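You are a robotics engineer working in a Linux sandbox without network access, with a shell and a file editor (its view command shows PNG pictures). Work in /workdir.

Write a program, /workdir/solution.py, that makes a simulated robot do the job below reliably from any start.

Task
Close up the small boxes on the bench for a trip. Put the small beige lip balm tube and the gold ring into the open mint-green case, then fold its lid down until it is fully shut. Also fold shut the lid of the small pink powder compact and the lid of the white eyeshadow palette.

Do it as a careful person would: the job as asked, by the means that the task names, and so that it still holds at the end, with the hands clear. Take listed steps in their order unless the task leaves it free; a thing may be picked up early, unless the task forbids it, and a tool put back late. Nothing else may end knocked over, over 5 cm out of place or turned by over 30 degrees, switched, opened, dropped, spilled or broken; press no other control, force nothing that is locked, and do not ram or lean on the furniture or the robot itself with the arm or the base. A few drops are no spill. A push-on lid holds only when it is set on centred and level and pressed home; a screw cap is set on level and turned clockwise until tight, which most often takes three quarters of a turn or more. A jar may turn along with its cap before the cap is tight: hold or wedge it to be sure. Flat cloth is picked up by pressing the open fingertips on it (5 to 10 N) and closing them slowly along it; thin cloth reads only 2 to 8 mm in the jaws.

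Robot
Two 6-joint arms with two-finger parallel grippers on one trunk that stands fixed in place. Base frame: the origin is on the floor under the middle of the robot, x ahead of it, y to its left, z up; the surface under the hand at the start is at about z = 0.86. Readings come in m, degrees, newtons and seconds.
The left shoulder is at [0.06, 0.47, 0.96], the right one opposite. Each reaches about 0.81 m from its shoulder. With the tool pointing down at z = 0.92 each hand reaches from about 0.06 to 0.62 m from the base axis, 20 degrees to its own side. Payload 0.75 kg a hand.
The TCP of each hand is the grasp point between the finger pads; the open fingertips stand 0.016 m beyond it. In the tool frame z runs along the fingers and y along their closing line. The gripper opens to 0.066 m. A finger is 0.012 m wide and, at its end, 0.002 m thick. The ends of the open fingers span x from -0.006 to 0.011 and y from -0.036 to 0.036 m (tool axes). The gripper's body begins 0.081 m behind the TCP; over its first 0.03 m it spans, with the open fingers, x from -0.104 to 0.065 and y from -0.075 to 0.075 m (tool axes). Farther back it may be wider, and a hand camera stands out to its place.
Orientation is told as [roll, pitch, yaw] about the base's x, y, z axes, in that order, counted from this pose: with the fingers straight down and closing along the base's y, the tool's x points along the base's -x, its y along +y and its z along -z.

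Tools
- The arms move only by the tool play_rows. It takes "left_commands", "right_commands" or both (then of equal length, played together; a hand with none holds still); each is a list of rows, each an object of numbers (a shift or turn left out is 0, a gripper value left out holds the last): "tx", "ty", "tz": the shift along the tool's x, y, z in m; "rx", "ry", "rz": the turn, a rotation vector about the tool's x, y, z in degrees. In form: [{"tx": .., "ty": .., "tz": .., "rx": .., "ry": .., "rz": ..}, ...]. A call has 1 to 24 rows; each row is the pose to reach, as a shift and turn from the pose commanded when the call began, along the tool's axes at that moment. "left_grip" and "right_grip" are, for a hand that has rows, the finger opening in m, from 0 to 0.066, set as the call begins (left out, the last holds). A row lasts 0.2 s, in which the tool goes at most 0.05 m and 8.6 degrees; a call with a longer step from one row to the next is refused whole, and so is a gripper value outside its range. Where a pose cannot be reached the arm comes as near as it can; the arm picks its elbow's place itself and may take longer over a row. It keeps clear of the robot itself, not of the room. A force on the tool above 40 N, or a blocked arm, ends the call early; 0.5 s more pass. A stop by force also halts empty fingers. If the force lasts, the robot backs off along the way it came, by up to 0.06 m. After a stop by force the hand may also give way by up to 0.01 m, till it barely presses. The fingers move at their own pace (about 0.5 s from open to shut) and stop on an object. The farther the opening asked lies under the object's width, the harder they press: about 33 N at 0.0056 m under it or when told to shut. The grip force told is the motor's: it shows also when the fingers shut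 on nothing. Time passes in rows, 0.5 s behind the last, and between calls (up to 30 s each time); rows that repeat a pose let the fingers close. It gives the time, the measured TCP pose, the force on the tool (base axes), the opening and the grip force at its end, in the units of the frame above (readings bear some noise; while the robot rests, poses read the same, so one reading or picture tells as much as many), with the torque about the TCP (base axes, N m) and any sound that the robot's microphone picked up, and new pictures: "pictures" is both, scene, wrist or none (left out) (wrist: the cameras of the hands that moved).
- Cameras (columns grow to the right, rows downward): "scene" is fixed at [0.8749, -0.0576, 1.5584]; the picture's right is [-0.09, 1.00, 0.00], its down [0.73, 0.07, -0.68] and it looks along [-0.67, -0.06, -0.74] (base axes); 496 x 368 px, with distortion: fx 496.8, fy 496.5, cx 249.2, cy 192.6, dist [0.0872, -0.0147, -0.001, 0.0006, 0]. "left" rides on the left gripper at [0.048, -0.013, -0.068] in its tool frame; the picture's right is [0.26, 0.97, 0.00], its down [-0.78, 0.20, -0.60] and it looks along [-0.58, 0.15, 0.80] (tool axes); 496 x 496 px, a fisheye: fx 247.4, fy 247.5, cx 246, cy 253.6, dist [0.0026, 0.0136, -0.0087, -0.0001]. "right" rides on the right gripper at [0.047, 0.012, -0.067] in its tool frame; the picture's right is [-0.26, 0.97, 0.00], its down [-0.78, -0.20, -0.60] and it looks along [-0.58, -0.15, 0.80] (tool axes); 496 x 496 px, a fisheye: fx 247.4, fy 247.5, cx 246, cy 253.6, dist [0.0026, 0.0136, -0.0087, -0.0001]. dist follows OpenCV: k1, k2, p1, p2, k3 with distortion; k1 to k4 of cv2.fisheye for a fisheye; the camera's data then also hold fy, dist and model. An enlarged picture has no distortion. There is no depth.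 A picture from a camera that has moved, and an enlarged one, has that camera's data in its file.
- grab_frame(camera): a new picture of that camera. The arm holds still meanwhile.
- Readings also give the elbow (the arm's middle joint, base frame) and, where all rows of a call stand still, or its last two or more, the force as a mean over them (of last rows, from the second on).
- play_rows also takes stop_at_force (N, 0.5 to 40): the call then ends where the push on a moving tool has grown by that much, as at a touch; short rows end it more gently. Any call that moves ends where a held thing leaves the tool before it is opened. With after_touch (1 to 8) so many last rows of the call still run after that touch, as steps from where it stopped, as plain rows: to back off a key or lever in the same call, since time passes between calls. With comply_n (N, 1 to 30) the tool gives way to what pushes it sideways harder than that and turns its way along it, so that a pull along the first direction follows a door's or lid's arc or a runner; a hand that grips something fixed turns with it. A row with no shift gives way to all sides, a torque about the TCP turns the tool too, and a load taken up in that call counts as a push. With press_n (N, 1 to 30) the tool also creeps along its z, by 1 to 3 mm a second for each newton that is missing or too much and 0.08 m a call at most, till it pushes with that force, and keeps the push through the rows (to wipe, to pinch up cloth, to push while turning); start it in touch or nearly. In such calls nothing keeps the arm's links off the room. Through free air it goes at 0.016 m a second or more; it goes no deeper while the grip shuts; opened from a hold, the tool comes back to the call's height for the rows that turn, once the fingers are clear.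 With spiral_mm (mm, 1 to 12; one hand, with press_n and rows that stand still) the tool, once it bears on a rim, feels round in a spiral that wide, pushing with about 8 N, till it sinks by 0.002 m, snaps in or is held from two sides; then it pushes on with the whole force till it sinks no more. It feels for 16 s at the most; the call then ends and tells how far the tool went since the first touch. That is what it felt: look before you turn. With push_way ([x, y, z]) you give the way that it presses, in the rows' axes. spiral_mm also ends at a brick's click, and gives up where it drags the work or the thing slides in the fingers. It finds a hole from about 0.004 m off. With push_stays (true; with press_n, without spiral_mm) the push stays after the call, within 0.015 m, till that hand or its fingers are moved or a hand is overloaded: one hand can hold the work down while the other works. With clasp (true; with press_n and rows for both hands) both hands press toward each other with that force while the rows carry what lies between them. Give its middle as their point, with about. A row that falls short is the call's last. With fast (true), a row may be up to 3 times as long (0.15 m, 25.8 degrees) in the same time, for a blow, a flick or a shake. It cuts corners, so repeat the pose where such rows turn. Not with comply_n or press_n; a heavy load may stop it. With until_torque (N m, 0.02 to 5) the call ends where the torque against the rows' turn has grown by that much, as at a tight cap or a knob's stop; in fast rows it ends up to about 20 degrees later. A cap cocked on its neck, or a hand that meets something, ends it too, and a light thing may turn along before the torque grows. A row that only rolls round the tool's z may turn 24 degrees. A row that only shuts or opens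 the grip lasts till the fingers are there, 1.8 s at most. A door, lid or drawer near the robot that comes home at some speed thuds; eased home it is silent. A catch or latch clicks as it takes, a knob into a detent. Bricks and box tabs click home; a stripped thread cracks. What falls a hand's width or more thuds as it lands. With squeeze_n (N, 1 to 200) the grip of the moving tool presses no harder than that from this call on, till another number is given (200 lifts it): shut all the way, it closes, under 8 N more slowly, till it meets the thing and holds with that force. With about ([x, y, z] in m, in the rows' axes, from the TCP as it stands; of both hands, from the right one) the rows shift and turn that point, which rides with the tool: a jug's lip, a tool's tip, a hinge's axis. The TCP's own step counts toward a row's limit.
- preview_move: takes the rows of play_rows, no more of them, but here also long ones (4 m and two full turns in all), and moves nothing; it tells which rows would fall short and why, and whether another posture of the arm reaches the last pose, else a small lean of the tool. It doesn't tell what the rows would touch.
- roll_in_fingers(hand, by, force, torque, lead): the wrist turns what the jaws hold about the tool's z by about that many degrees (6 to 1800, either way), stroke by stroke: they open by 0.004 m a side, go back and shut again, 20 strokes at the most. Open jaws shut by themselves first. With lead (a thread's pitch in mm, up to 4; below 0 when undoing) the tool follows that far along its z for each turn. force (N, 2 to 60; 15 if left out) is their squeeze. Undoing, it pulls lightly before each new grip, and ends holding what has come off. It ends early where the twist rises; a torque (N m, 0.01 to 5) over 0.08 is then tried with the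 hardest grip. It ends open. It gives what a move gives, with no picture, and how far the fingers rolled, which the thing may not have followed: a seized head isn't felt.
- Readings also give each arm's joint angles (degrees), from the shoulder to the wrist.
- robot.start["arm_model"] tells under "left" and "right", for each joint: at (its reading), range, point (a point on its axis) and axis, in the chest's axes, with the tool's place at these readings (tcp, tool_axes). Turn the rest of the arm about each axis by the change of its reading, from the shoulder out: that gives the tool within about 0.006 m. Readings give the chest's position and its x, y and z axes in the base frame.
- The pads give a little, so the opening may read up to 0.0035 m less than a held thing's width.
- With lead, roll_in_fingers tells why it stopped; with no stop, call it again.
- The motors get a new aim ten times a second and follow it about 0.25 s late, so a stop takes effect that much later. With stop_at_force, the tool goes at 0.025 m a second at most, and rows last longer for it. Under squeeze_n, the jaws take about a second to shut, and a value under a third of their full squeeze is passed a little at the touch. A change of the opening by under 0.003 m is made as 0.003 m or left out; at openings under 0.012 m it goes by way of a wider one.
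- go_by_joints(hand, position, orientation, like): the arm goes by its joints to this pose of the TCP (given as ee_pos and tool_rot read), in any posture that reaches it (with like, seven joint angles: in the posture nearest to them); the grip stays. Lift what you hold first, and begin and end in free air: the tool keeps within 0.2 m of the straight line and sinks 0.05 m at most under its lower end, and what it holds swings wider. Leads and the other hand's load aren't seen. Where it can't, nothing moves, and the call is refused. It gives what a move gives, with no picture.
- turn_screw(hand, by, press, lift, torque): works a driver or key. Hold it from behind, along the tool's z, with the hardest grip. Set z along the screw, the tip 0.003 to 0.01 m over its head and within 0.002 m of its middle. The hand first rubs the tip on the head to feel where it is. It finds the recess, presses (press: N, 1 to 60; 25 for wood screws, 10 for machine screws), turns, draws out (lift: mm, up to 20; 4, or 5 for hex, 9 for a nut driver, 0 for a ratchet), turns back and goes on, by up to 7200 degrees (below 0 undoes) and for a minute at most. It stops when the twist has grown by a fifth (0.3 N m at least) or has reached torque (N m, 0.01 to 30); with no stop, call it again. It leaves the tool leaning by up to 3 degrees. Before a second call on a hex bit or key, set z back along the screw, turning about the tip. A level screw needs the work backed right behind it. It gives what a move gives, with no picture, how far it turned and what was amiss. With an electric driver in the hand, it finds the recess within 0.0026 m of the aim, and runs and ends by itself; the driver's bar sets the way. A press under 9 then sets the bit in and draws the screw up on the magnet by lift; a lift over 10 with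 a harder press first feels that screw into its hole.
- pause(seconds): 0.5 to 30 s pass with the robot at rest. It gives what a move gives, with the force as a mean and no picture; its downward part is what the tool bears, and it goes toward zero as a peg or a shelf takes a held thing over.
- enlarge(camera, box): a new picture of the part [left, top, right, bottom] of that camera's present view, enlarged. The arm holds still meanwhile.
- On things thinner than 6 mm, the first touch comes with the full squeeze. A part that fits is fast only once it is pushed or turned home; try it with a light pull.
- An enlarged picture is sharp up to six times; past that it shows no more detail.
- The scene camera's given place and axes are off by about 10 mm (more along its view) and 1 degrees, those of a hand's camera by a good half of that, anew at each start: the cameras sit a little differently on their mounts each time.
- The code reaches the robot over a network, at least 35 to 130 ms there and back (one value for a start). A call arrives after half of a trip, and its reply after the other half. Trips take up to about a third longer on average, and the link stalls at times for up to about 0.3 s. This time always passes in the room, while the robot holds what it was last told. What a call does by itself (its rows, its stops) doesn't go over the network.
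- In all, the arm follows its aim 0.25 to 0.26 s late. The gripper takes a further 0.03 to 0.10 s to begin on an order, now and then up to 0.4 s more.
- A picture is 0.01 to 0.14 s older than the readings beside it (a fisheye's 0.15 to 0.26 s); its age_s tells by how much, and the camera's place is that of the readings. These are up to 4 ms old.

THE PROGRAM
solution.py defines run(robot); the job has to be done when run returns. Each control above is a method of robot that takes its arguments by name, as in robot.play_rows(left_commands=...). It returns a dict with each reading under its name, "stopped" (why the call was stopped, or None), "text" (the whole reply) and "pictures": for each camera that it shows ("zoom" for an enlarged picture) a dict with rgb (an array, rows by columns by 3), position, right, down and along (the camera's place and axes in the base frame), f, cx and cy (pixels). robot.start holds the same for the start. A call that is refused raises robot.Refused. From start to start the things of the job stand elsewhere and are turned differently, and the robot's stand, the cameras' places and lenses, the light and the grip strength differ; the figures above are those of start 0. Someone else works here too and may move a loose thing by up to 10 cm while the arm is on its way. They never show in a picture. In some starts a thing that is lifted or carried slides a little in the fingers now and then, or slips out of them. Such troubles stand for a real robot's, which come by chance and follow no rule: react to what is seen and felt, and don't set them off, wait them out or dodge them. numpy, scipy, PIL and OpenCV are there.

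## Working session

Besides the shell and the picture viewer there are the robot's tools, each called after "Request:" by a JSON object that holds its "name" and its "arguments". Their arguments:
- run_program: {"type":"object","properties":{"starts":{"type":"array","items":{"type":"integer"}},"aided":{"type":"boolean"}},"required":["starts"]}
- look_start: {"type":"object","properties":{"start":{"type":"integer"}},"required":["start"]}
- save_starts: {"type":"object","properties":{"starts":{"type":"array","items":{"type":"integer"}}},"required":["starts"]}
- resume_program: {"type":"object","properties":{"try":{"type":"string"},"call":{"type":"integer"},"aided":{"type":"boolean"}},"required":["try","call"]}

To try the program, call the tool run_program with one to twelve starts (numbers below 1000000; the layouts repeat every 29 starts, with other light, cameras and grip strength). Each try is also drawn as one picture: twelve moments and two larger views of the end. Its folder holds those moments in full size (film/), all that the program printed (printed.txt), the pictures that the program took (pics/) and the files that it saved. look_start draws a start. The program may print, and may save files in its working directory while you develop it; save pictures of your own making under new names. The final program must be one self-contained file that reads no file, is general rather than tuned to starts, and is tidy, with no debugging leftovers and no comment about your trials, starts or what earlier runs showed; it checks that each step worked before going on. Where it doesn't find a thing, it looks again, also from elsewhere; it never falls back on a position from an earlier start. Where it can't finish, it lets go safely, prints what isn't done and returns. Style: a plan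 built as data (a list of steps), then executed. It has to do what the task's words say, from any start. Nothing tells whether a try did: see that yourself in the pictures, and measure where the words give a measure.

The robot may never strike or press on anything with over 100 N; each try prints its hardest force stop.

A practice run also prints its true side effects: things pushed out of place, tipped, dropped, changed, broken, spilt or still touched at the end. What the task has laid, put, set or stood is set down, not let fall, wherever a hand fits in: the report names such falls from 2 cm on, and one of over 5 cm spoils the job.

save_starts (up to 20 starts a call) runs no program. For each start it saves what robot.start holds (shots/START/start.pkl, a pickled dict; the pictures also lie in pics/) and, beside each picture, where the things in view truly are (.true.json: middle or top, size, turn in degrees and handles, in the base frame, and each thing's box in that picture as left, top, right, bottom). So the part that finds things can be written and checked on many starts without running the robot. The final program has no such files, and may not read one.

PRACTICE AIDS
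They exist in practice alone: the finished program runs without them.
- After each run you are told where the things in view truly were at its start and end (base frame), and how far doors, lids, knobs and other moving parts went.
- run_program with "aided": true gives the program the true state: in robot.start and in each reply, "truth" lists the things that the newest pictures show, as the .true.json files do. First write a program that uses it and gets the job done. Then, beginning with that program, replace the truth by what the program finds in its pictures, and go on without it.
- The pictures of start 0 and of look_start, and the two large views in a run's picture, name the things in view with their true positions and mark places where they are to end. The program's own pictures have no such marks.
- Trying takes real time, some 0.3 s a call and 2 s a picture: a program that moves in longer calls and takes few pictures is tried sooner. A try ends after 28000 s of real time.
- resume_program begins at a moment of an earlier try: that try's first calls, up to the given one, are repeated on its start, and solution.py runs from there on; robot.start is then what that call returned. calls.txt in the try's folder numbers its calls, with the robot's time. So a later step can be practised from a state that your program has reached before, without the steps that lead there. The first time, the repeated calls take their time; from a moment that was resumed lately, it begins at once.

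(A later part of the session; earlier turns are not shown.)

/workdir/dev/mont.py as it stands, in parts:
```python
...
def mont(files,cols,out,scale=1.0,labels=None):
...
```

View /workdir/dev/scene0.png

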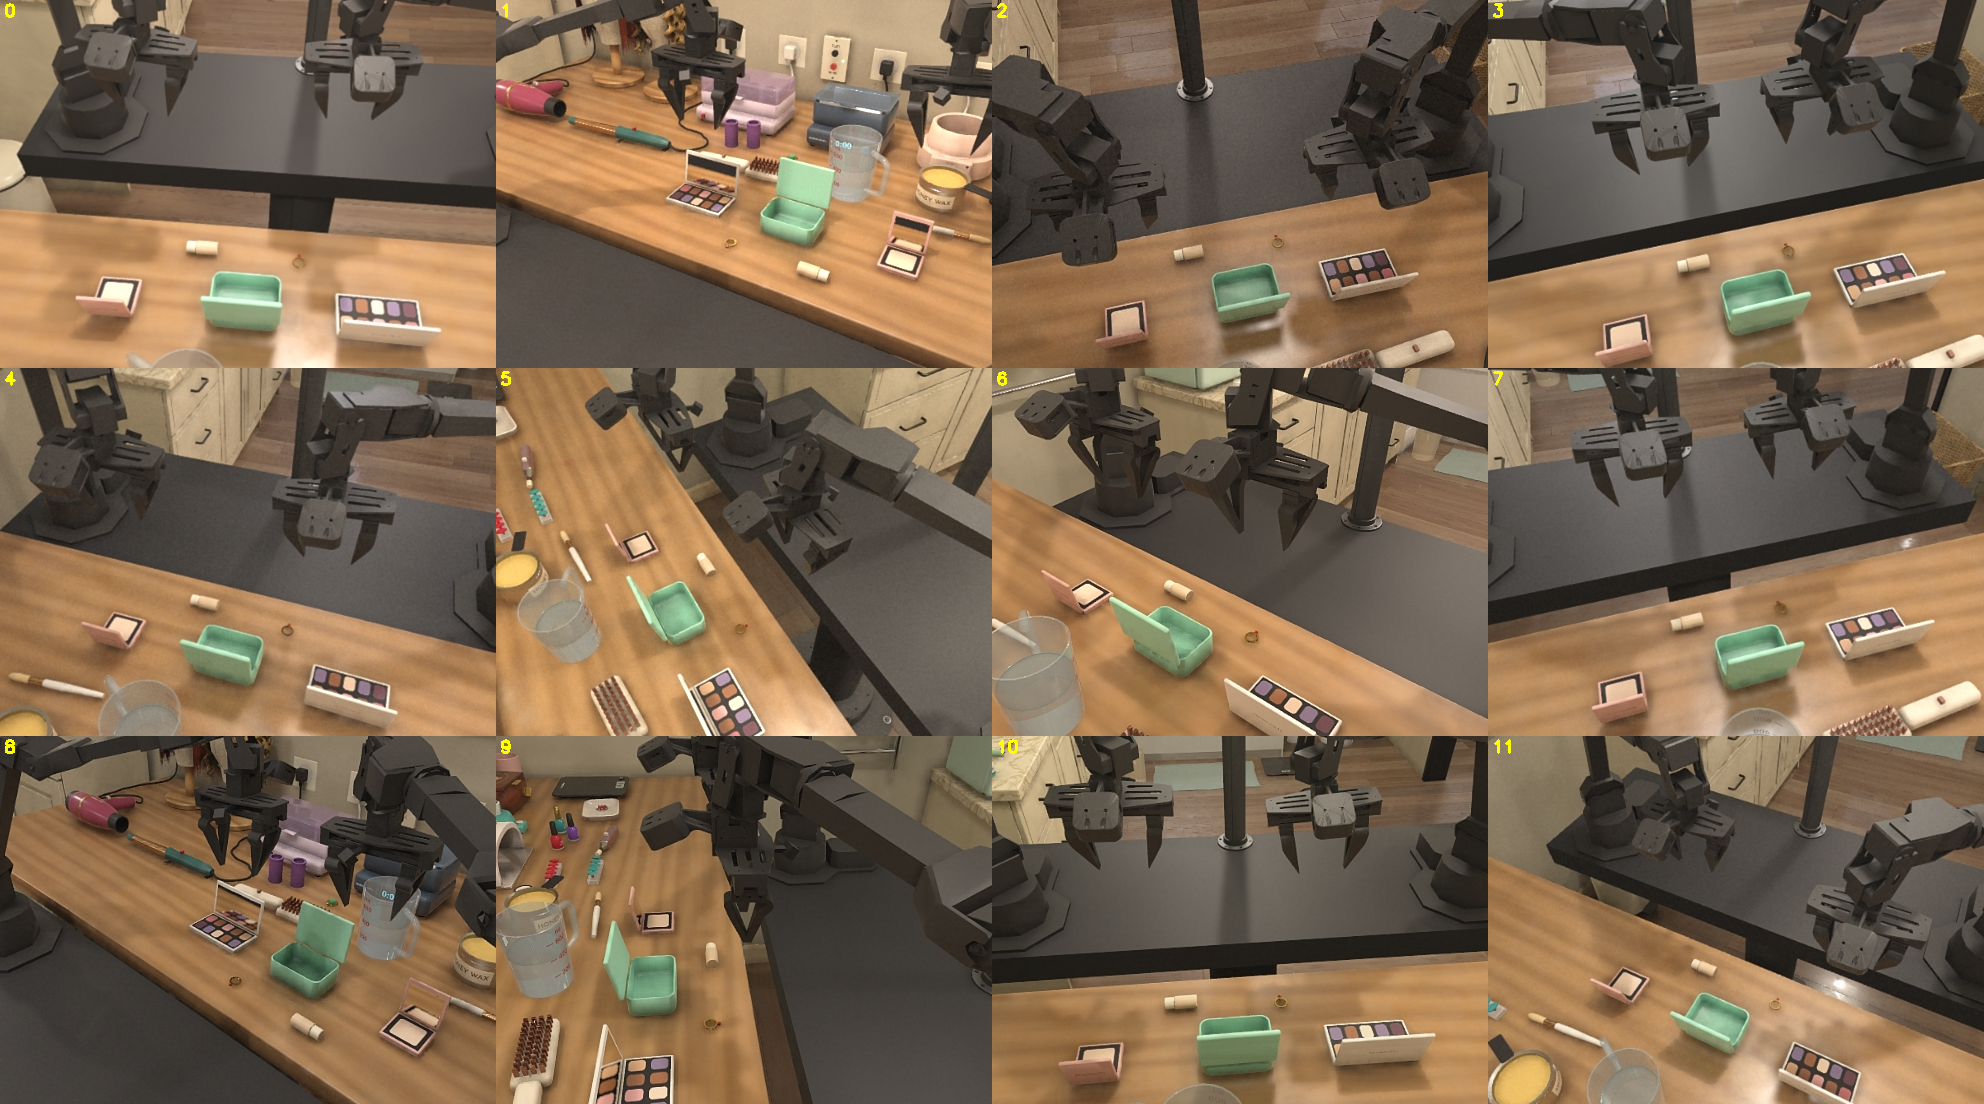

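```bash
cd /workdir; cat > dev/lay.py <<'E'
import json,pickle,sys,glob
import numpy as np
def things(s):
    d={}
    for c in ['scene','left','right']:
        for t in json.load(open(f'shots/{s}/pics/000_{c}.true.json'))['things']:
            d.setdefault(t['name'],t)
    return d
if __name__=='__main__':
  for s in range(40):
    d=things(s); st=pickle.load(open(f'shots/{s}/start.pkl','rb'))
    print('==',s,'L',st['left_ee_pos'],'R',st['right_ee_pos'],'cam',st['pictures']['scene']['position'],st['pictures']['scene']['f'], 'chest',st['chest position'])
    o=''
    for n in ['lip balm tube','ring','denture case','powder compact','eyeshadow palette','measuring jug']:
        t=d.get(n)
        if t: o+=f" {n[:4]} {t['centre']} {t['yaw']:.0f};"
    for n in ['denture case lid','pink powder compact lid','white eyeshadow palette lid']:
        t=d.get(n)
        if t: o+=f" {t['now']}"
    print(o)
E
python3 dev/lay.py
```

```text
== 0 L [0.2885, 0.0367, 1.0846] R [0.3224, -0.266, 1.1083] cam [ 0.8749 -0.0576  1.5584] 496.8 chest [-0.0001, -0.0002, 0.9601]
 lip  [0.4, -0.182, 0.87] -90; ring [0.408, -0.02, 0.863] -90; dent [0.5, -0.1, 0.88] -90; powd [0.5, -0.3, 0.865] -90; eyes [0.5, 0.1, 0.865] -90; meas [0.668, -0.171, 0.925] -120; 100.0 100.0 100.0
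== 1 L [0.2853, 0.0526, 1.0853] R [0.3797, -0.3198, 1.0876] cam [-0.3435 -0.366   1.4311] 498.1 chest [-0.0, -0.0001, 0.96]
 lip  [0.25, -0.182, 0.87] -90; ring [0.258, -0.02, 0.863] -90; dent [0.35, -0.1, 0.88] -90; powd [0.35, -0.3, 0.865] -90; eyes [0.35, 0.1, 0.865] -90; meas [0.518, -0.171, 0.925] -120; 100.0 100.0 100.0
== 2 L [0.313, 0.1667, 1.0859] R [0.312, -0.1676, 1.0864] cam [ 0.6524 -0.0703  1.5956] 461.0 chest [0.0001, 0.0001, 0.9601]
 lip  [0.25, -0.082, 0.87] -90; ring [0.258, 0.08, 0.863] -90; dent [0.35, 0.0, 0.88] -90; powd [0.35, -0.2, 0.865] -90; eyes [0.35, 0.2, 0.865] -90; meas [0.518, -0.07, 0.925] -120; 100.0 100.0 100.0
== 3 L [0.2712, 0.1024, 1.0863] R [0.2714, -0.1022, 1.0854] cam [ 0.7625 -0.1177  1.5347] 469.7 chest [-0.0001, -0.0, 0.96]
 lip  [0.3, -0.082, 0.87] -90; ring [0.308, 0.08, 0.863] -90; dent [0.4, 0.0, 0.88] -90; powd [0.4, -0.2, 0.865] -90; eyes [0.4, 0.2, 0.865] -90; meas [0.568, -0.07, 0.925] -120; 100.0 100.0 100.0
== 4 L [0.2641, 0.1203, 1.0865] R [0.3113, -0.1693, 1.1238] cam [0.7257 0.1411 1.5151] 450.2 chest [0.0, 0.0002, 0.96]
 lip  [0.25, -0.082, 0.87] -90; ring [0.258, 0.08, 0.863] -90; dent [0.35, 0.0, 0.88] -90; powd [0.35, -0.2, 0.865] -90; eyes [0.35, 0.2, 0.865] -90; meas [0.518, -0.071, 0.925] -120; 100.0 100.0 100.0
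== 5 L [0.2801, 0.0762, 1.0855] R [0.3501, -0.2293, 1.0869] cam [0.5229 0.3835 1.5914] 433.7 chest [0.0, -0.0001, 0.9598]
 lip  [0.35, -0.132, 0.87] -90; ring [0.358, 0.03, 0.863] -90; dent [0.45, -0.05, 0.88] -90; powd [0.45, -0.25, 0.865] -90; eyes [0.45, 0.15, 0.865] -90; meas [0.618, -0.12, 0.925] -120; 100.0 100.0 100.0
== 6 L [0.2851, 0.0557, 1.0856] R [0.3088, -0.1737, 1.0871] cam [0.711  0.3497 1.4097] 478.8 chest [-0.0, -0.0001, 0.9599]
 lip  [0.25, -0.132, 0.87] -90; ring [0.258, 0.03, 0.863] -90; dent [0.35, -0.05, 0.88] -90; powd [0.35, -0.25, 0.865] -90; eyes [0.35, 0.15, 0.865] -90; meas [0.518, -0.12, 0.925] -120; 100.0 100.0 100.0
== 7 L [0.2644, 0.1184, 1.086] R [0.2668, -0.1143, 1.0864] cam [ 0.8282 -0.1255  1.5167] 472.9 chest [-0.0, -0.0002, 0.96]
 lip  [0.35, -0.082, 0.87] -90; ring [0.358, 0.08, 0.863] -90; dent [0.45, 0.0, 0.88] -90; powd [0.45, -0.2, 0.865] -90; eyes [0.45, 0.2, 0.865] -90; meas [0.618, -0.071, 0.925] -120; 100.0 100.0 100.0
== 8 L [0.2867, 0.0461, 1.0853] R [0.3113, -0.1685, 1.0863] cam [-0.2463 -0.4422  1.4479] 502.7 chest [-0.0001, -0.0001, 0.9598]
 lip  [0.25, -0.132, 0.87] -90; ring [0.258, 0.03, 0.863] -90; dent [0.35, -0.05, 0.88] -90; powd [0.35, -0.25, 0.865] -90; eyes [0.35, 0.15, 0.865] -90; meas [0.518, -0.12, 0.925] -120; 100.0 100.0 100.0
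== 9 L [0.2659, 0.1168, 1.0861] R [0.273, -0.0971, 1.1103] cam [0.3124 0.6073 1.4281] 481.1 chest [0.0, 0.0002, 0.96]
 lip  [0.3, -0.082, 0.87] -90; ring [0.308, 0.08, 0.863] -90; dent [0.4, 0.0, 0.88] -90; powd [0.4, -0.2, 0.865] -90; eyes [0.4, 0.2, 0.865] -90; meas [0.568, -0.071, 0.925] -120; 100.0 100.0 100.0
== 10 L [0.2776, 0.0839, 1.0861] R [0.3033, -0.1838, 1.1161] cam [ 0.8864 -0.0842  1.4762] 502.7 chest [-0.0002, 0.0001, 0.96]
 lip  [0.35, -0.132, 0.87] -90; ring [0.358, 0.03, 0.863] -90; dent [0.45, -0.05, 0.88] -90; powd [0.45, -0.25, 0.865] -90; eyes [0.45, 0.15, 0.865] -90; meas [0.618, -0.12, 0.925] -120; 100.0 100.0 100.0
== 11 L [0.3499, 0.2305, 1.0866] R [0.279, -0.0776, 1.0854] cam [0.7376 0.2264 1.5922] 417.3 chest [-0.0, -0.0001, 0.96]
 lip  [0.35, -0.032, 0.87] -90; ring [0.358, 0.13, 0.863] -90; dent [0.45, 0.05, 0.88] -90; powd [0.45, -0.15, 0.865] -90; eyes [0.45, 0.25, 0.865] -90; meas [0.618, -0.021, 0.925] -120; 100.0 100.0 100.0
== 12 L [0.3001, 0.1888, 1.1311] R [0.2781, -0.0836, 1.1152] cam [0.7868 0.2964 1.4682] 441.9 chest [0.0002, 0.0, 0.96]
 lip  [0.3, -0.032, 0.87] -90; ring [0.308, 0.13, 0.863] -90; dent [0.4, 0.05, 0.88] -90; powd [0.4, -0.15, 0.865] -90; eyes [0.4, 0.25, 0.865] -90; meas [0.568, -0.02, 0.925] -120; 100.0 100.0 100.0
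== 13 L [0.2742, 0.0943, 1.0859] R [0.2983, -0.1913, 1.0869] cam [-0.2353 -0.5199  1.3711] 502.7 chest [-0.0, -0.0002, 0.9601]
 lip  [0.25, -0.132, 0.87] -90; ring [0.258, 0.03, 0.863] -90; dent [0.35, -0.05, 0.88] -90; powd [0.35, -0.25, 0.865] -90; eyes [0.35, 0.15, 0.865] -90; meas [0.518, -0.121, 0.925] -120; 100.0 100.0 100.0
== 14 L [0.2843, 0.0594, 1.0851] R [0.2645, -0.119, 1.0867] cam [ 0.7476 -0.2362  1.5793] 436.2 chest [-0.0, -0.0, 0.96]
 lip  [0.35, -0.132, 0.87] -90; ring [0.358, 0.03, 0.863] -90; dent [0.45, -0.05, 0.88] -90; powd [0.45, -0.25, 0.865] -90; eyes [0.45, 0.15, 0.865] -90; meas [0.618, -0.121, 0.925] -120; 100.0 100.0 100.0
== 15 L [0.2788, 0.081, 1.0861] R [0.288, -0.2062, 1.1207] cam [ 0.8349 -0.0509  1.482 ] 502.7 chest [0.0002, -0.0002, 0.9601]
 lip  [0.3, -0.132, 0.87] -90; ring [0.308, 0.03, 0.863] -90; dent [0.4, -0.05, 0.88] -90; powd [0.4, -0.25, 0.865] -90; eyes [0.4, 0.15, 0.865] -90; meas [0.568, -0.121, 0.925] -120; 100.0 100.0 100.0
== 16 L [0.3409, 0.3123, 1.0867] R [0.2895, -0.0244, 1.0843] cam [0.7543 0.1373 1.5765] 490.2 chest [-0.0, -0.0001, 0.96]
 lip  [0.3, 0.018, 0.87] -90; ring [0.308, 0.18, 0.863] -90; dent [0.4, 0.1, 0.88] -90; powd [0.4, -0.1, 0.865] -90; eyes [0.4, 0.3, 0.865] -90; meas [0.568, 0.03, 0.925] -120; 100.0 100.0 100.0
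== 17 L [0.2731, 0.0994, 1.0858] R [0.2623, -0.1238, 1.086] cam [0.7884 0.0422 1.53  ] 477.2 chest [0.0001, -0.0001, 0.96]
 lip  [0.3, -0.132, 0.87] -90; ring [0.308, 0.03, 0.863] -90; dent [0.4, -0.05, 0.88] -90; powd [0.4, -0.25, 0.865] -90; eyes [0.4, 0.15, 0.865] -90; meas [0.568, -0.121, 0.925] -120; 100.0 100.0 100.0
== 18 L [0.317, 0.1595, 1.0866] R [0.2723, -0.1008, 1.086] cam [ 0.7017 -0.2672  1.4879] 469.5 chest [0.0, 0.0001, 0.9599]
 lip  [0.25, -0.032, 0.87] -90; ring [0.258, 0.13, 0.863] -90; dent [0.35, 0.05, 0.88] -90; powd [0.35, -0.15, 0.865] -90; eyes [0.35, 0.25, 0.865] -90; meas [0.518, -0.021, 0.925] -120; 100.0 100.0 100.0
== 19 L [0.3126, 0.167, 1.0864] R [0.2824, -0.0654, 1.1052] cam [ 0.6869 -0.1922  1.5422] 466.9 chest [-0.0001, -0.0002, 0.96]
 lip  [0.25, -0.032, 0.87] -90; ring [0.258, 0.13, 0.863] -90; dent [0.35, 0.05, 0.88] -90; powd [0.35, -0.15, 0.865] -90; eyes [0.35, 0.25, 0.865] -90; meas [0.518, -0.021, 0.925] -120; 100.0 100.0 100.0
== 20 L [0.2751, 0.093, 1.0852] R [0.3155, -0.1597, 1.0863] cam [ 0.8205 -0.0817  1.4978] 502.7 chest [0.0, 0.0001, 0.9601]
 lip  [0.3, -0.132, 0.87] -90; ring [0.308, 0.03, 0.863] -90; dent [0.4, -0.05, 0.88] -90; powd [0.4, -0.25, 0.865] -90; eyes [0.4, 0.15, 0.865] -90; meas [0.568, -0.12, 0.925] -120; 100.0 100.0 100.0
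== 21 L [0.2719, 0.1011, 1.0859] R [0.3153, -0.1615, 1.0865] cam [ 0.691  -0.4427  1.4082] 467.6 chest [-0.0001, -0.0001, 0.96]
 lip  [0.3, -0.082, 0.87] -90; ring [0.308, 0.08, 0.863] -90; dent [0.4, 0.0, 0.88] -90; powd [0.4, -0.2, 0.865] -90; eyes [0.4, 0.2, 0.865] -90; meas [0.568, -0.07, 0.925] -120; 100.0 100.0 100.0
== 22 L [0.2812, 0.0712, 1.0858] R [0.2635, -0.1218, 1.0864] cam [0.3745 0.6098 1.3808] 502.7 chest [-0.0001, 0.0001, 0.9602]
 lip  [0.4, -0.132, 0.87] -90; ring [0.408, 0.03, 0.863] -90; dent [0.5, -0.05, 0.88] -90; powd [0.5, -0.25, 0.865] -90; eyes [0.5, 0.15, 0.865] -90; 100.0 100.0 100.0
== 23 L [0.2661, 0.1168, 1.0864] R [0.2713, -0.1035, 1.0857] cam [0.8083 0.0662 1.4949] 484.8 chest [-0.0001, -0.0, 0.9601]
 lip  [0.3, -0.082, 0.87] -90; ring [0.308, 0.08, 0.863] -90; dent [0.4, 0.0, 0.88] -90; powd [0.4, -0.2, 0.865] -90; eyes [0.4, 0.2, 0.865] -90; meas [0.568, -0.071, 0.925] -120; 100.0 100.0 100.0
== 24 L [0.2841, 0.0594, 1.0854] R [0.2582, -0.1328, 1.1203] cam [ 0.331  -0.6706  1.4031] 488.3 chest [0.0001, 0.0001, 0.96]
 lip  [0.35, -0.132, 0.87] -90; ring [0.358, 0.03, 0.863] -90; dent [0.45, -0.05, 0.88] -90; powd [0.45, -0.25, 0.865] -90; eyes [0.45, 0.15, 0.865] -90; meas [0.618, -0.12, 0.925] -120; 100.0 100.0 100.0
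== 25 L [0.2738, 0.096, 1.0863] R [0.2927, -0.1998, 1.1171] cam [ 0.3826 -0.6393  1.4442] 463.6 chest [-0.0, -0.0001, 0.96]
 lip  [0.35, -0.132, 0.87] -90; ring [0.358, 0.03, 0.863] -90; dent [0.45, -0.05, 0.88] -90; powd [0.45, -0.25, 0.865] -90; eyes [0.45, 0.15, 0.865] -90; meas [0.618, -0.12, 0.925] -120; 100.0 100.0 100.0
== 26 L [0.2683, 0.1107, 1.0857] R [0.2759, -0.09, 1.0861] cam [-0.1963 -0.5039  1.3749] 502.7 chest [0.0, -0.0001, 0.96]
 lip  [0.25, -0.082, 0.87] -90; ring [0.258, 0.08, 0.863] -90; dent [0.35, 0.0, 0.88] -90; powd [0.35, -0.2, 0.865] -90; eyes [0.35, 0.2, 0.865] -90; meas [0.518, -0.071, 0.925] -120; 100.0 100.0 100.0
== 27 L [0.3019, 0.1855, 1.087] R [0.2744, -0.0933, 1.1192] cam [ 0.8172 -0.0977  1.5401] 478.2 chest [0.0, 0.0001, 0.9601]
 lip  [0.35, -0.032, 0.87] -90; ring [0.358, 0.13, 0.863] -90; dent [0.45, 0.05, 0.88] -90; powd [0.45, -0.15, 0.865] -90; eyes [0.45, 0.25, 0.865] -90; meas [0.618, -0.02, 0.925] -120; 100.0 100.0 100.0
== 28 L [0.2758, 0.0895, 1.0861] R [0.3067, -0.1771, 1.1183] cam [ 0.6662 -0.1822  1.5837] 453.5 chest [-0.0, 0.0001, 0.9599]
 lip  [0.25, -0.132, 0.87] -90; ring [0.258, 0.03, 0.863] -90; dent [0.35, -0.05, 0.88] -90; powd [0.35, -0.25, 0.865] -90; eyes [0.35, 0.15, 0.865] -90; meas [0.518, -0.121, 0.925] -120; 100.0 100.0 100.0
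== 29 L [0.2806, 0.077, 1.0855] R [0.3005, -0.1869, 1.0874] cam [ 0.9037 -0.0439  1.5282] 499.4 chest [-0.0001, -0.0001, 0.9599]
 lip  [0.4, -0.182, 0.87] -90; ring [0.408, -0.02, 0.863] -90; dent [0.5, -0.1, 0.88] -90; powd [0.5, -0.3, 0.865] -90; eyes [0.5, 0.1, 0.865] -90; meas [0.668, -0.171, 0.925] -120; 100.0 100.0 100.0
== 30 L [0.2871, 0.0445, 1.0852] R [0.2783, -0.2193, 1.1456] cam [0.7641 0.1418 1.4863] 491.4 chest [0.0002, -0.0, 0.9599]
 lip  [0.25, -0.182, 0.87] -90; ring [0.258, -0.02, 0.863] -90; dent [0.35, -0.1, 0.88] -90; powd [0.35, -0.3, 0.865] -90; eyes [0.35, 0.1, 0.865] -90; meas [0.518, -0.17, 0.925] -120; 100.0 100.0 100.0
== 31 L [0.2739, 0.0964, 1.0853] R [0.27, -0.1058, 1.086] cam [ 0.4112 -0.4248  1.581 ] 417.3 chest [-0.0001, -0.0, 0.96]
 lip  [0.25, -0.082, 0.87] -90; ring [0.258, 0.08, 0.863] -90; dent [0.35, 0.0, 0.88] -90; powd [0.35, -0.2, 0.865] -90; eyes [0.35, 0.2, 0.865] -90; meas [0.518, -0.07, 0.925] -120; 100.0 100.0 100.0
== 32 L [0.2709, 0.1043, 1.1116] R [0.276, -0.0899, 1.1075] cam [ 0.7453 -0.1888  1.5301] 452.6 chest [0.0, 0.0, 0.96]
 lip  [0.3, -0.082, 0.87] -90; ring [0.308, 0.08, 0.863] -90; dent [0.4, 0.0, 0.88] -90; powd [0.4, -0.2, 0.865] -90; eyes [0.4, 0.2, 0.865] -90; meas [0.568, -0.07, 0.925] -120; 100.0 100.0 100.0
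== 33 L [0.2647, 0.119, 1.1318] R [0.2709, -0.1034, 1.0863] cam [-0.2043 -0.4366  1.4475] 502.7 chest [0.0, 0.0001, 0.9601]
 lip  [0.25, -0.082, 0.87] -90; ring [0.258, 0.08, 0.863] -90; dent [0.35, 0.0, 0.88] -90; powd [0.35, -0.2, 0.865] -90; eyes [0.35, 0.2, 0.865] -90; meas [0.518, -0.071, 0.925] -120; 100.0 100.0 100.0
== 34 L [0.2834, 0.0637, 1.0855] R [0.2614, -0.126, 1.0871] cam [ 0.7376 -0.295   1.5628] 429.5 chest [-0.0, 0.0001, 0.9599]
 lip  [0.35, -0.132, 0.87] -90; ring [0.358, 0.03, 0.863] -90; dent [0.45, -0.05, 0.88] -90; powd [0.45, -0.25, 0.865] -90; eyes [0.45, 0.15, 0.865] -90; meas [0.618, -0.12, 0.925] -120; 100.0 100.0 100.0
== 35 L [0.2729, 0.0991, 1.0863] R [0.3131, -0.1655, 1.1113] cam [-0.1863 -0.3328  1.5779] 502.7 chest [-0.0001, 0.0, 0.96]
 lip  [0.25, -0.132, 0.87] -90; ring [0.258, 0.03, 0.863] -90; dent [0.35, -0.05, 0.88] -90; powd [0.35, -0.25, 0.865] -90; eyes [0.35, 0.15, 0.865] -90; meas [0.518, -0.121, 0.925] -120; 100.0 100.0 100.0
== 36 L [0.2644, 0.1198, 1.1225] R [0.2739, -0.0959, 1.0856] cam [ 0.8426 -0.1958  1.477 ] 468.1 chest [0.0001, -0.0, 0.9601]
 lip  [0.35, -0.082, 0.87] -90; ring [0.358, 0.08, 0.863] -90; dent [0.45, 0.0, 0.88] -90; powd [0.45, -0.2, 0.865] -90; eyes [0.45, 0.2, 0.865] -90; meas [0.618, -0.071, 0.925] -120; 100.0 100.0 100.0
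== 37 L [0.2809, 0.0746, 1.0852] R [0.2986, -0.1905, 1.1197] cam [ 0.7809 -0.3477  1.8946] 502.7 chest [0.0002, -0.0, 0.96]
 lip  [0.25, -0.132, 0.87] -90; ring [0.258, 0.03, 0.863] -90; dent [0.35, -0.05, 0.88] -90; powd [0.35, -0.25, 0.865] -90; eyes [0.35, 0.15, 0.865] -90; meas [0.518, -0.12, 0.925] -120; 100.0 100.0 100.0
== 38 L [0.2767, 0.088, 1.086] R [0.312, -0.1675, 1.0863] cam [ 0.691  -0.4135  1.4391] 445.2 chest [0.0001, -0.0001, 0.9601]
 lip  [0.3, -0.082, 0.87] -90; ring [0.308, 0.08, 0.863] -90; dent [0.4, 0.0, 0.88] -90; powd [0.4, -0.2, 0.865] -90; eyes [0.4, 0.2, 0.865] -90; meas [0.568, -0.07, 0.925] -120; 100.0 100.0 100.0
== 39 L [0.2702, 0.1052, 1.0871] R [0.2571, -0.1334, 1.1333] cam [0.8372 0.3114 1.4009] 477.4 chest [-0.0001, 0.0001, 0.9598]
 lip  [0.35, -0.132, 0.87] -90; ring [0.358, 0.03, 0.863] -90; dent [0.45, -0.05, 0.88] -90; powd [0.45, -0.25, 0.865] -90; eyes [0.45, 0.15, 0.865] -90; meas [0.618, -0.12, 0.925] -120; 100.0 100.0 100.0
```

View /workdir/dev/scene1.png

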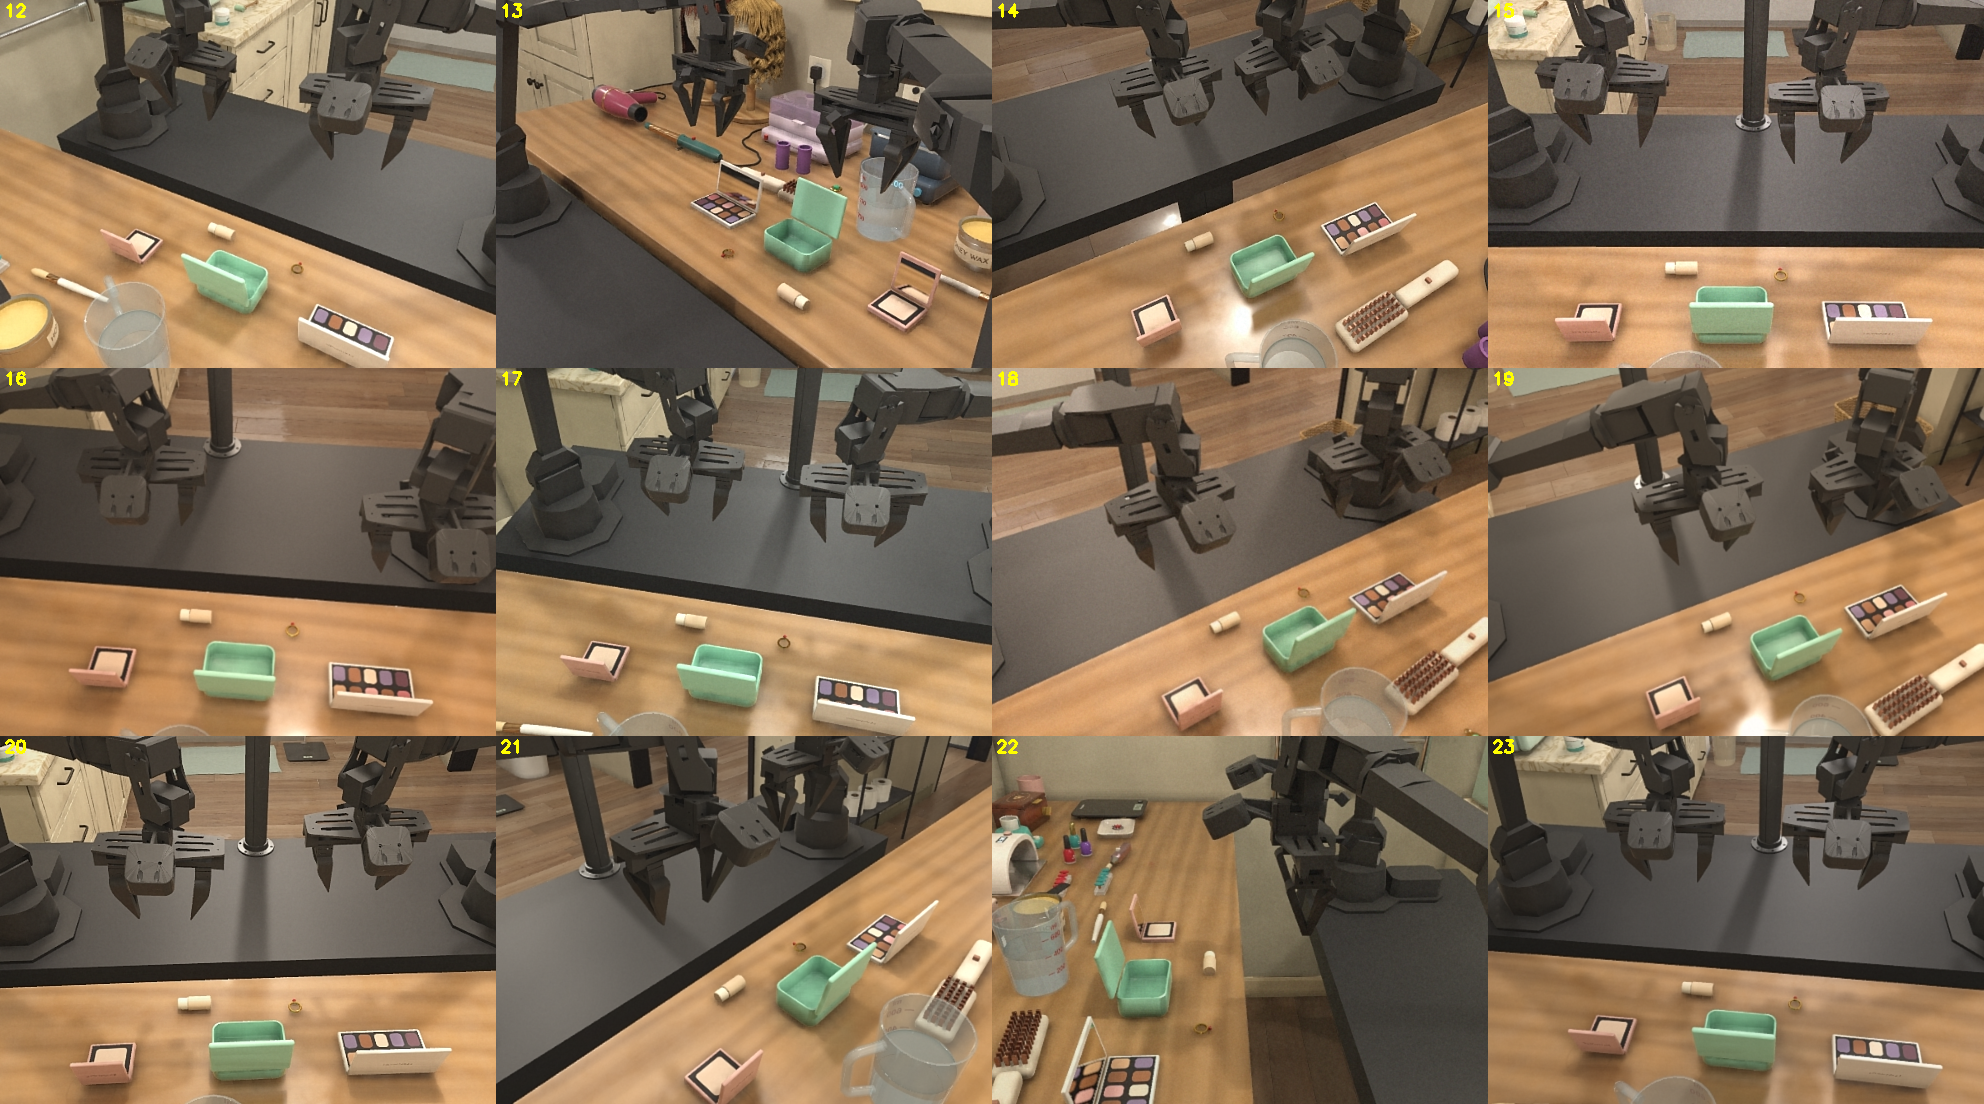

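```bash
cd /workdir; cat > solution.py <<'E'
import numpy as np, pickle, os, time
from scipy.spatial.transform import Rotation as Rot
R0=np.diag([-1.,1,-1])
def rot(rpy): return Rot.from_euler('xyz',rpy,degrees=True).as_matrix()@R0
def run(robot):
    print(os.getcwd(), os.listdir('.'), os.path.exists('/workdir/dev'), os.cpu_count())
    log=[]
    st={'r':robot.start}
    T={t['name']:t for t in robot.start['truth']}
    print(robot.start.keys())
    def keep(r,tag):
        log.append((tag,r)); st['r']=r if 'left_ee_pos' in r else st['r']; return r
    def move(h,p,rpy,**kw):
        r=st['r']; P=np.array(r[h+'_ee_pos']); R=rot(r[h+'_tool_rot'])
        d=R.T@(np.array(p)-P); w=Rot.from_matrix(R.T@rot(rpy)).as_rotvec(degrees=True)
        n=int(max(1,np.ceil(np.linalg.norm(d)/0.03),np.ceil(np.linalg.norm(w)/7)))
        rows=[dict(zip(['tx','ty','tz','rx','ry','rz'],map(float,np.r_[d,w]*(k+1)/n))) for k in range(n)]
        r=keep(robot.play_rows(**{h+'_commands':rows},**kw),'move')
        print(h,np.round(p,4),rpy,'->',np.round((np.array(r[h+'_ee_pos'])-p)*1000,1),r[h+'_tool_rot'],r[h+'_wrist_force'],r['stopped'],r['clock'])
        return r
    for n in ['lip balm tube','ring','denture case','powder compact','eyeshadow palette']:
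        b=T[n].get('box')
        print(n,T[n])
    c=np.array(T['denture case']['centre'])
    for b in [[40,150,160,270],[160,130,280,250],[280,150,400,270]]:
        pass
    r=keep(robot.enlarge(camera='scene',box=[170,130,350,260]),'z'); print(r['text']); print({k:v for k,v in r['pictures']['zoom'].items() if k!='rgb'}, r['pictures']['zoom']['rgb'].shape)
    keep(robot.enlarge(camera='scene',box=[140,30,280,140]),'z')
    keep(robot.enlarge(camera='scene',box=[380,200,470,290]),'z')
    r=move('left',[0.3,0.3,1.09],[0,0,0]); print(r['text'])
    for p,rpy in [([c[0]-0.02,c[1]-0.2,1.02],[0,0,0]),([c[0]-0.06,c[1]-0.2,0.96],[0,0,0]),([c[0]-0.1,c[1]-0.08,0.96],[0,0,0]),([c[0]-0.03,c[1],1.02],[0,0,0]),([c[0]-0.08,c[1]+0.08,0.96],[0,0,0]),([c[0]-0.08,c[1]+0.08,1.02],[0,0,0])]:
        move('right',p,rpy)
        move('right',p,rpy)
        move('right',p,rpy)
        keep(robot.pause(seconds=0.5),'p')
        keep(robot.grab_frame(camera='right'),'g')
        r=keep(robot.enlarge(camera='right',box=[140,130,360,350]),'z')
    print(r['text']); print({k:v for k,v in r['pictures']['zoom'].items() if k!='rgb'}, r['pictures']['zoom']['rgb'].shape)
    pickle.dump(log,open('log.pkl','wb'))
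E
```

```text
(no output)
```

Request:
{"name": "run_program", "arguments": {"starts": [1], "aided": true}}

```text
start 1: the program ran to its end; ended at 27 s after 40 calls; force stops 0; side effects: none; picture: runs/003_start1/film.png
truly, at the start (base frame, m): lip balm tube middle [0.25, -0.182, 0.87], turned -90.0 degrees; denture case middle [0.35, -0.1, 0.88], turned -90.0 degrees; ring middle [0.258, -0.02, 0.863], turned -90.0 degrees; denture case lid middle [0.398, -0.1, 0.938], turned to 100.0 degrees (shut 0.0, open 105.0); pink powder compact lid middle [0.389, -0.3, 0.901], turned to 100.0 degrees (shut 0.0, open 115.0); white eyeshadow palette lid middle [0.394, 0.1, 0.905], turned to 100.0 degrees (shut 0.0, open 115.0); powder compact middle [0.35, -0.3, 0.865], turned -90.0 degrees; eyeshadow palette middle [0.35, 0.1, 0.865], turned -90.0 degrees; gel brush middle [0.475, -0.345, 0.865], turned -86.0 degrees; measuring jug middle [0.518, -0.171, 0.925], turned -120.0 degrees; honey wax tin middle [0.571, -0.344, 0.89], turned -110.0 degrees; straightening brush middle [0.499, 0.075, 0.877], turned -84.0 degrees; nail tip stand middle [0.5, -0.52, 0.873], turned -90.0 degrees; nail gel pot middle [0.63, -0.425, 0.871], turned -90.0 degrees; nail tip stand middle [0.59, -0.51, 0.873], turned -86.0 degrees; buffing bit middle [0.503, -0.605, 0.871], turned to 0.0 degrees (shut 0.0, open 360.0)
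truly, at the end (base frame, m): lip balm tube middle [0.25, -0.182, 0.87], turned -90.0 degrees; denture case middle [0.35, -0.1, 0.88], turned -90.0 degrees; ring middle [0.258, -0.02, 0.863], turned -90.0 degrees; denture case lid middle [0.398, -0.1, 0.938], turned to 100.0 degrees (shut 0.0, open 105.0); pink powder compact lid middle [0.389, -0.3, 0.901], turned to 100.0 degrees (shut 0.0, open 115.0); white eyeshadow palette lid middle [0.394, 0.1, 0.905], turned to 100.0 degrees (shut 0.0, open 115.0); eyeshadow palette middle [0.35, 0.1, 0.865], turned -90.0 degrees; straightening brush middle [0.499, 0.075, 0.877], turned -84.0 degrees; measuring jug middle [0.518, -0.171, 0.925], turned -120.0 degrees; curling wand middle [0.495, 0.435, 0.877], turned 93.0 degrees; powder compact middle [0.35, -0.3, 0.865], turned -90.0 degrees; pendant middle [0.605, 0.01, 0.864], turned 82.0 degrees; heated roller middle [0.6, 0.17, 0.891], turned -90.0 degrees; heated roller middle [0.62, 0.12, 0.891], turned -90.0 degrees; gel brush middle [0.475, -0.345, 0.865], turned -86.0 degrees; ultrasonic start button middle [0.676, -0.14, 0.887], slid to -0.0 (shut 0.0, open 0.003)
truly, parts that move: denture case lid turns from 0 (shut) to 105 (open) degrees: 100 at the start, 100 to 100 on the way, 100 at the end; pink powder compact lid turns from 0 (shut) to 115 (open) degrees: 100 at the start, 100 to 100 on the way, 100 at the end; white eyeshadow palette lid turns from 0 (shut) to 115 (open) degrees: 100 at the start, 100 to 100 on the way, 100 at the end; buffing bit turns from 0 (shut) to 360 (open) degrees: 0 at the start, 0 to 0 on the way, 0 at the end; straightening brush switch slides from 0 (shut) to 12 (open) mm: 0 at the start, 0 to 0 on the way, 0 at the end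; ultrasonic start button slides from 0 (shut) to 3 (open) mm: -0 at the start, -0 to -0 on the way, -0 at the end; roller heater switch slides from 0 (shut) to 12 (open) mm: 0 at the start, 0 to 0 on the way, 0 at the end
rist_force: [-2.2, -0.8, -1.6]
right_wrist_torque: [-0.02, -0.05, 0.02]
right_opening: 0.0659
right_finger_force: 0.1
right_joint angles: [25.1, -0.7, 0.0, 85.5, 0.2, 95.5, 25.0]
right_elbow: [0.1111, -0.446, 1.2609]
left joints allow a turn about the tool's z of: [210.0, -140.0]
chest position: [-0.0, -0.0001, 0.96]
chest axes: [[1.0, 0.0, 0.0], [0.0, 1.0, 0.0], [0.0, 0.0, 1.0]]
right [ 0.33 -0.3   1.02] [0, 0, 0] -> [ 1.4 -0.2 -3.9] [-0.4, 0.9, -0.1] [12.8, 7.4, 3.1] None 3.7
right [ 0.33 -0.3   1.02] [0, 0, 0] -> [-0.5  0.8 -1.2] [-0.1, 0.2, 0.0] [12.8, 6.3, 3.3] None 4.6
right [ 0.33 -0.3   1.02] [0, 0, 0] -> [-0.3  0.4 -0.7] [0.1, -0.1, 0.0] [5.4, 3.3, -3.5] None 5.4
right [ 0.29 -0.3   0.96] [0, 0, 0] -> [ 1.4 -1.1  3.5] [0.0, -0.2, -0.1] [12.0, 6.8, 2.0] None 7.7
right [ 0.29 -0.3   0.96] [0, 0, 0] -> [-0.7 -0.6 -0.5] [0.1, -0.3, -0.1] [10.6, 5.7, 1.5] None 8.5
right [ 0.29 -0.3   0.96] [0, 0, 0] -> [-1.1  0.  -0.5] [0.0, -0.4, 0.1] [3.9, 2.5, -1.5] None 9.2
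right [ 0.25 -0.18  0.96] [0, 0, 0] -> [-0.4 -2.4  3.8] [0.5, -0.7, 0.1] [-6.5, -11.6, -4.1] None 12.0
right [ 0.25 -0.18  0.96] [0, 0, 0] -> [0.6 1.2 0.3] [-0.3, 0.0, 0.1] [-7.2, -10.6, -4.0] None 12.7
right [ 0.25 -0.18  0.96] [0, 0, 0] -> [0.6 1.4 0.1] [-0.3, 0.0, 0.1] [-0.3, -3.3, -0.9] None 13.5
right [ 0.32 -0.1   1.02] [0, 0, 0] -> [-1.1 -1.  -0.5] [0.0, 0.2, -0.3] [-8.7, -12.3, -4.9] None 16.3
right [ 0.32 -0.1   1.02] [0, 0, 0] -> [-0.1 -0.1 -0.2] [0.1, 0.1, 0.1] [-10.4, -13.7, -4.6] None 17.1
right [ 0.32 -0.1   1.02] [0, 0, 0] -> [ 0.   0.  -0.1] [0.1, 0.1, 0.1] [-10.2, -14.1, -5.4] None 17.9
right [ 0.27 -0.02  0.96] [0, 0, 0] -> [ 1.4 -2.9 -0.9] [-0.5, -0.1, 0.2] [-7.0, -17.7, -2.9] None 20.4
right [ 0.27 -0.02  0.96] [0, 0, 0] -> [1.6 1.7 0.3] [0.0, -0.2, -0.3] [-8.7, -18.0, -4.3] None 21.2
right [ 0.27 -0.02  0.96] [0, 0, 0] -> [ 0.   3.  -1.2] [0.2, 0.2, 0.0] [3.2, 7.5, 5.0] None 21.9
right [ 0.27 -0.02  1.02] [0, 0, 0] -> [ -1.3   0.  -10.4] [-0.9, 0.6, 0.0] [-3.6, -6.6, -7.4] None 24.4
right [ 0.27 -0.02  1.02] [0, 0, 0] -> [-0.3  1.3 -2.2] [-0.4, 0.2, 0.0] [-2.6, -3.1, -7.3] None 25.1
right [ 0.27 -0.02  1.02] [0, 0, 0] -> [ 1.   1.3 -1.2] [-0.2, -0.1, 0.0] [11.2, 24.9, 7.0] None 25.9
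1.92 times; it has an f, cx and cy of its own
{'position': array([ 0.2236, -0.0067,  1.086 ]), 'right': array([ 0.2562,  0.9666, -0.0016]), 'down': array([ 0.7749, -0.2043,  0.5982]), 'along': array([ 0.5779, -0.1545, -0.8013]), 'f': 473.8, 'cx': 237.3, 'cy': 282.7, 'age_s': 0.228} (496, 496, 3)
```

```bash
cd /workdir; ls -R runs/003_start1 | head -90; head -c 3500 runs/003_start1/printed.txt; cat runs/003_start1/calls.txt | head -12
```

```text
runs/003_start1:
calls.txt
film
film.png
log.pkl
pics
printed.txt
solution.py

runs/003_start1/film:
00_0s.png
01_5s.png
02_5s.png
03_10s.png
04_10s.png
05_16s.png
06_16s.png
07_22s.png
08_22s.png
09_27s.png
10_27s.png
11_27s.png

runs/003_start1/pics:
000_left.json
000_left.png
000_right.json
000_right.png
000_scene.json
000_scene.png
001_zoom.json
001_zoom.png
002_zoom.json
002_zoom.png
003_zoom.json
003_zoom.png
010_right.json
010_right.png
011_zoom.json
011_zoom.png
016_right.json
016_right.png
017_zoom.json
017_zoom.png
023_right.json
023_right.png
024_zoom.json
024_zoom.png
030_right.json
030_right.png
031_zoom.json
031_zoom.png
037_right.json
037_right.png
038_zoom.json
038_zoom.png
044_right.json
044_right.png
045_zoom.json
045_zoom.png
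/workdir/runs/003_start1 ['.link', 'solution.py', 'printed.txt', 'pics'] True 2
dict_keys(['stopped', 'text', 'clock', 'left_ee_pos', 'left_tool_rot', 'left_wrist_force', 'left_wrist_torque', 'left_opening', 'left_finger_force', 'left_joint angles', 'left_elbow', 'right_ee_pos', 'right_tool_rot', 'right_wrist_force', 'right_wrist_torque', 'right_opening', 'right_finger_force', 'right_joint angles', 'right_elbow', 'chest position', 'chest axes', 'truth', 'pictures', 'arm_model'])
lip balm tube {'name': 'lip balm tube', 'centre': [0.25, -0.182, 0.87], 'size': [0.052, 0.023, 0.02], 'yaw': -90.0, 'tilt': 0, 'foot_top_z': [0.86, 0.88]}
ring {'name': 'ring', 'centre': [0.258, -0.02, 0.863], 'size': [0.023, 0.026, 0.006], 'yaw': -90.0, 'tilt': 0, 'foot_top_z': [0.86, 0.866]}
denture case {'name': 'denture case', 'centre': [0.35, -0.1, 0.88], 'size': [0.105, 0.075, 0.04], 'yaw': -90.0, 'tilt': 0, 'foot_top_z': [0.86, 0.9]}
powder compact {'name': 'powder compact', 'centre': [0.35, -0.3, 0.865], 'size': [0.066, 0.062, 0.01], 'yaw': -90.0, 'tilt': 0, 'foot_top_z': [0.86, 0.87]}
eyeshadow palette {'name': 'eyeshadow palette', 'centre': [0.35, 0.1, 0.865], 'size': [0.125, 0.07, 0.01], 'yaw': -90.0, 'tilt': 0, 'foot_top_z': [0.86, 0.87]}
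2.76 times; it has an f, cx and cy of its own
{'position': array([-0.3435, -0.366 ,  1.4311]), 'right': array([ 0.4656, -0.885 ,  0.    ]), 'down': array([-0.4722, -0.2484, -0.8457]), 'along': array([ 0.7485,  0.3938, -0.5336]), 'f': 1376.8, 'cx': 218.4, 'cy': 177.6, 'age_s': 0.048} (369, 496, 3)
left [0.3  0.3  1.09] [0, 0, 0] -> [ 1.5 -1.8 -2.4] [0.0, 0.8, 0.2] [11.9, -9.4, 8.6] None 2.5
clock: 2.5
left_ee_pos: [0.3015, 0.2982, 1.0876]
left_tool_rot: [0.0, 0.8, 0.2]
left_wrist_force: [11.9, -9.4, 8.6]
left_wrist_torque: [0.28, 0.27, 0.05]
left_opening: 0.0659
left_finger_force: 0.1
left_joint angles: [35.1, -11.3, 0.0, 97.2, 0.5, 94.8, 35.3]
left_elbow: [0.0601, 0.47, 1.2659]
right_ee_pos: [0.3799, -0.3197, 1.0877]
right_tool_rot: [0.0, 0.4, 0.1]
right_wrist_force: [-2.2, -0.8, -1.6]
right_wrist_torque: [-0.02, -0.05, 0.02]
right_opening: 0.0659
right_finger_force: 0.1
right_joint angles: [25.1, -0.7, 0.0, 85.5, 0.2, 95.5, 25.0]
right_elbow: [0.1111, -0.446, 1.2609]
left joints allow a turn about the tool's z of: [210.0, -140.0]
chest position: [-0.0, -0.0001, 0.96]
chest axes: [[1.0, 0.0, 0.0], [0.0, 1.0, 0.0], [0.0, 0.0, 1.0]]
right [ 0.33 -0.3   1.02] [0, 0, 0] -> [ 1.4 -0.2 -3.9] [-0.4, 0.9, -0.1] [12.8, 7.4, 3.1] None 3.7
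right [ 0.33 -0.3   1.02] [0, 0, 0] -> [-0.5  0.8 -1.2] [-0.1, 0.2, 0.0] [12.8, 6.3, 3.3] None 4.6
right [ 0.33 -0.3   1.02] [0, 0, 0] -> [-0.3  0.4 -0.7] [0.1, -0.1, 0.0] [5.4, 3.3, -3.5] None 5.4
right [ 0.29 -0.3   0.96] [0, 0, 0] -> [ 1.4 -1.1  3.5] [0.0, -0.2, -0.1] [12.0, 6.8, 2.0] None 7.7
right [ 0.29 -0.3   0.96] [0, 0, 0] -> [-0.7 -0.6 -0.5] [0.1, -0.3, -0.1] [10.6, 5.7, 1.5] None 8.5
right [ 0.29 -0.3   0.96] [0, 0, 0] -> [-1.1  0.  -0.5] [0.0, -0.4, 0.1] [3.9, 2.5, -1.5] None 9.2
right [ 0.25 -0.18  0.96] [0, 0, 0] -> [-0.4 -2.4  3.8] [0.5, -0.7, 0.1] [-6.5, -11.6, -4.1] None 12.0
right [ 0.25 -0.18  0.96] [0, 0, 0] -> [0.6 1.2 0.3] [-0.3, 0.0, 0.1] [-7.2, -10.6, -4.0] None 12.7
right [ 0.25 -0.18  0.96] [0, 0, 0] -> [0.6 1.4 0.1] [-0.3, 0.0, 0.1] [-0.3, -3.3, -0.9] None 13.5
right [ 0.32 -0.1   1.02] [0, 0, 0] -> [-1.1 -1.  -0.5] [0.0, 0.2, -0.3] [-8.7, -12.3, -4.9] None 16.3
right [ 0.32 -0.1   1.02] [0, 0, 0] -> [-0.1 -0.1 -0.2] [0.1, 0.1, 0.1] [-10.4, -13.7, -4.6] None 17.1
r1 0.1 s enlarge
2 0.1 s enlarge
3 0.2 s enlarge
4 2.5 s play_rows
5 3.7 s play_rows
6 4.6 s play_rows
7 5.4 s play_rows
8 6.4 s pause
9 6.5 s grab_frame
10 6.5 s enlarge
11 7.7 s play_rows
12 8.5 s play_rows
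```

```bash
cd /workdir; python3 -c "
from dev.mont import mont
p='runs/003_start1/pics/'
mont([p+'001_zoom.png',p+'002_zoom.png',p+'003_zoom.png'],3,'dev/a.png',1.3)
mont([p+x+'.png' for x in ['016_right','023_right','030_right','037_right','017_zoom','024_zoom','031_zoom','038_zoom']],4,'dev/b.png',1.0)
"
```

```text
(no output)
```

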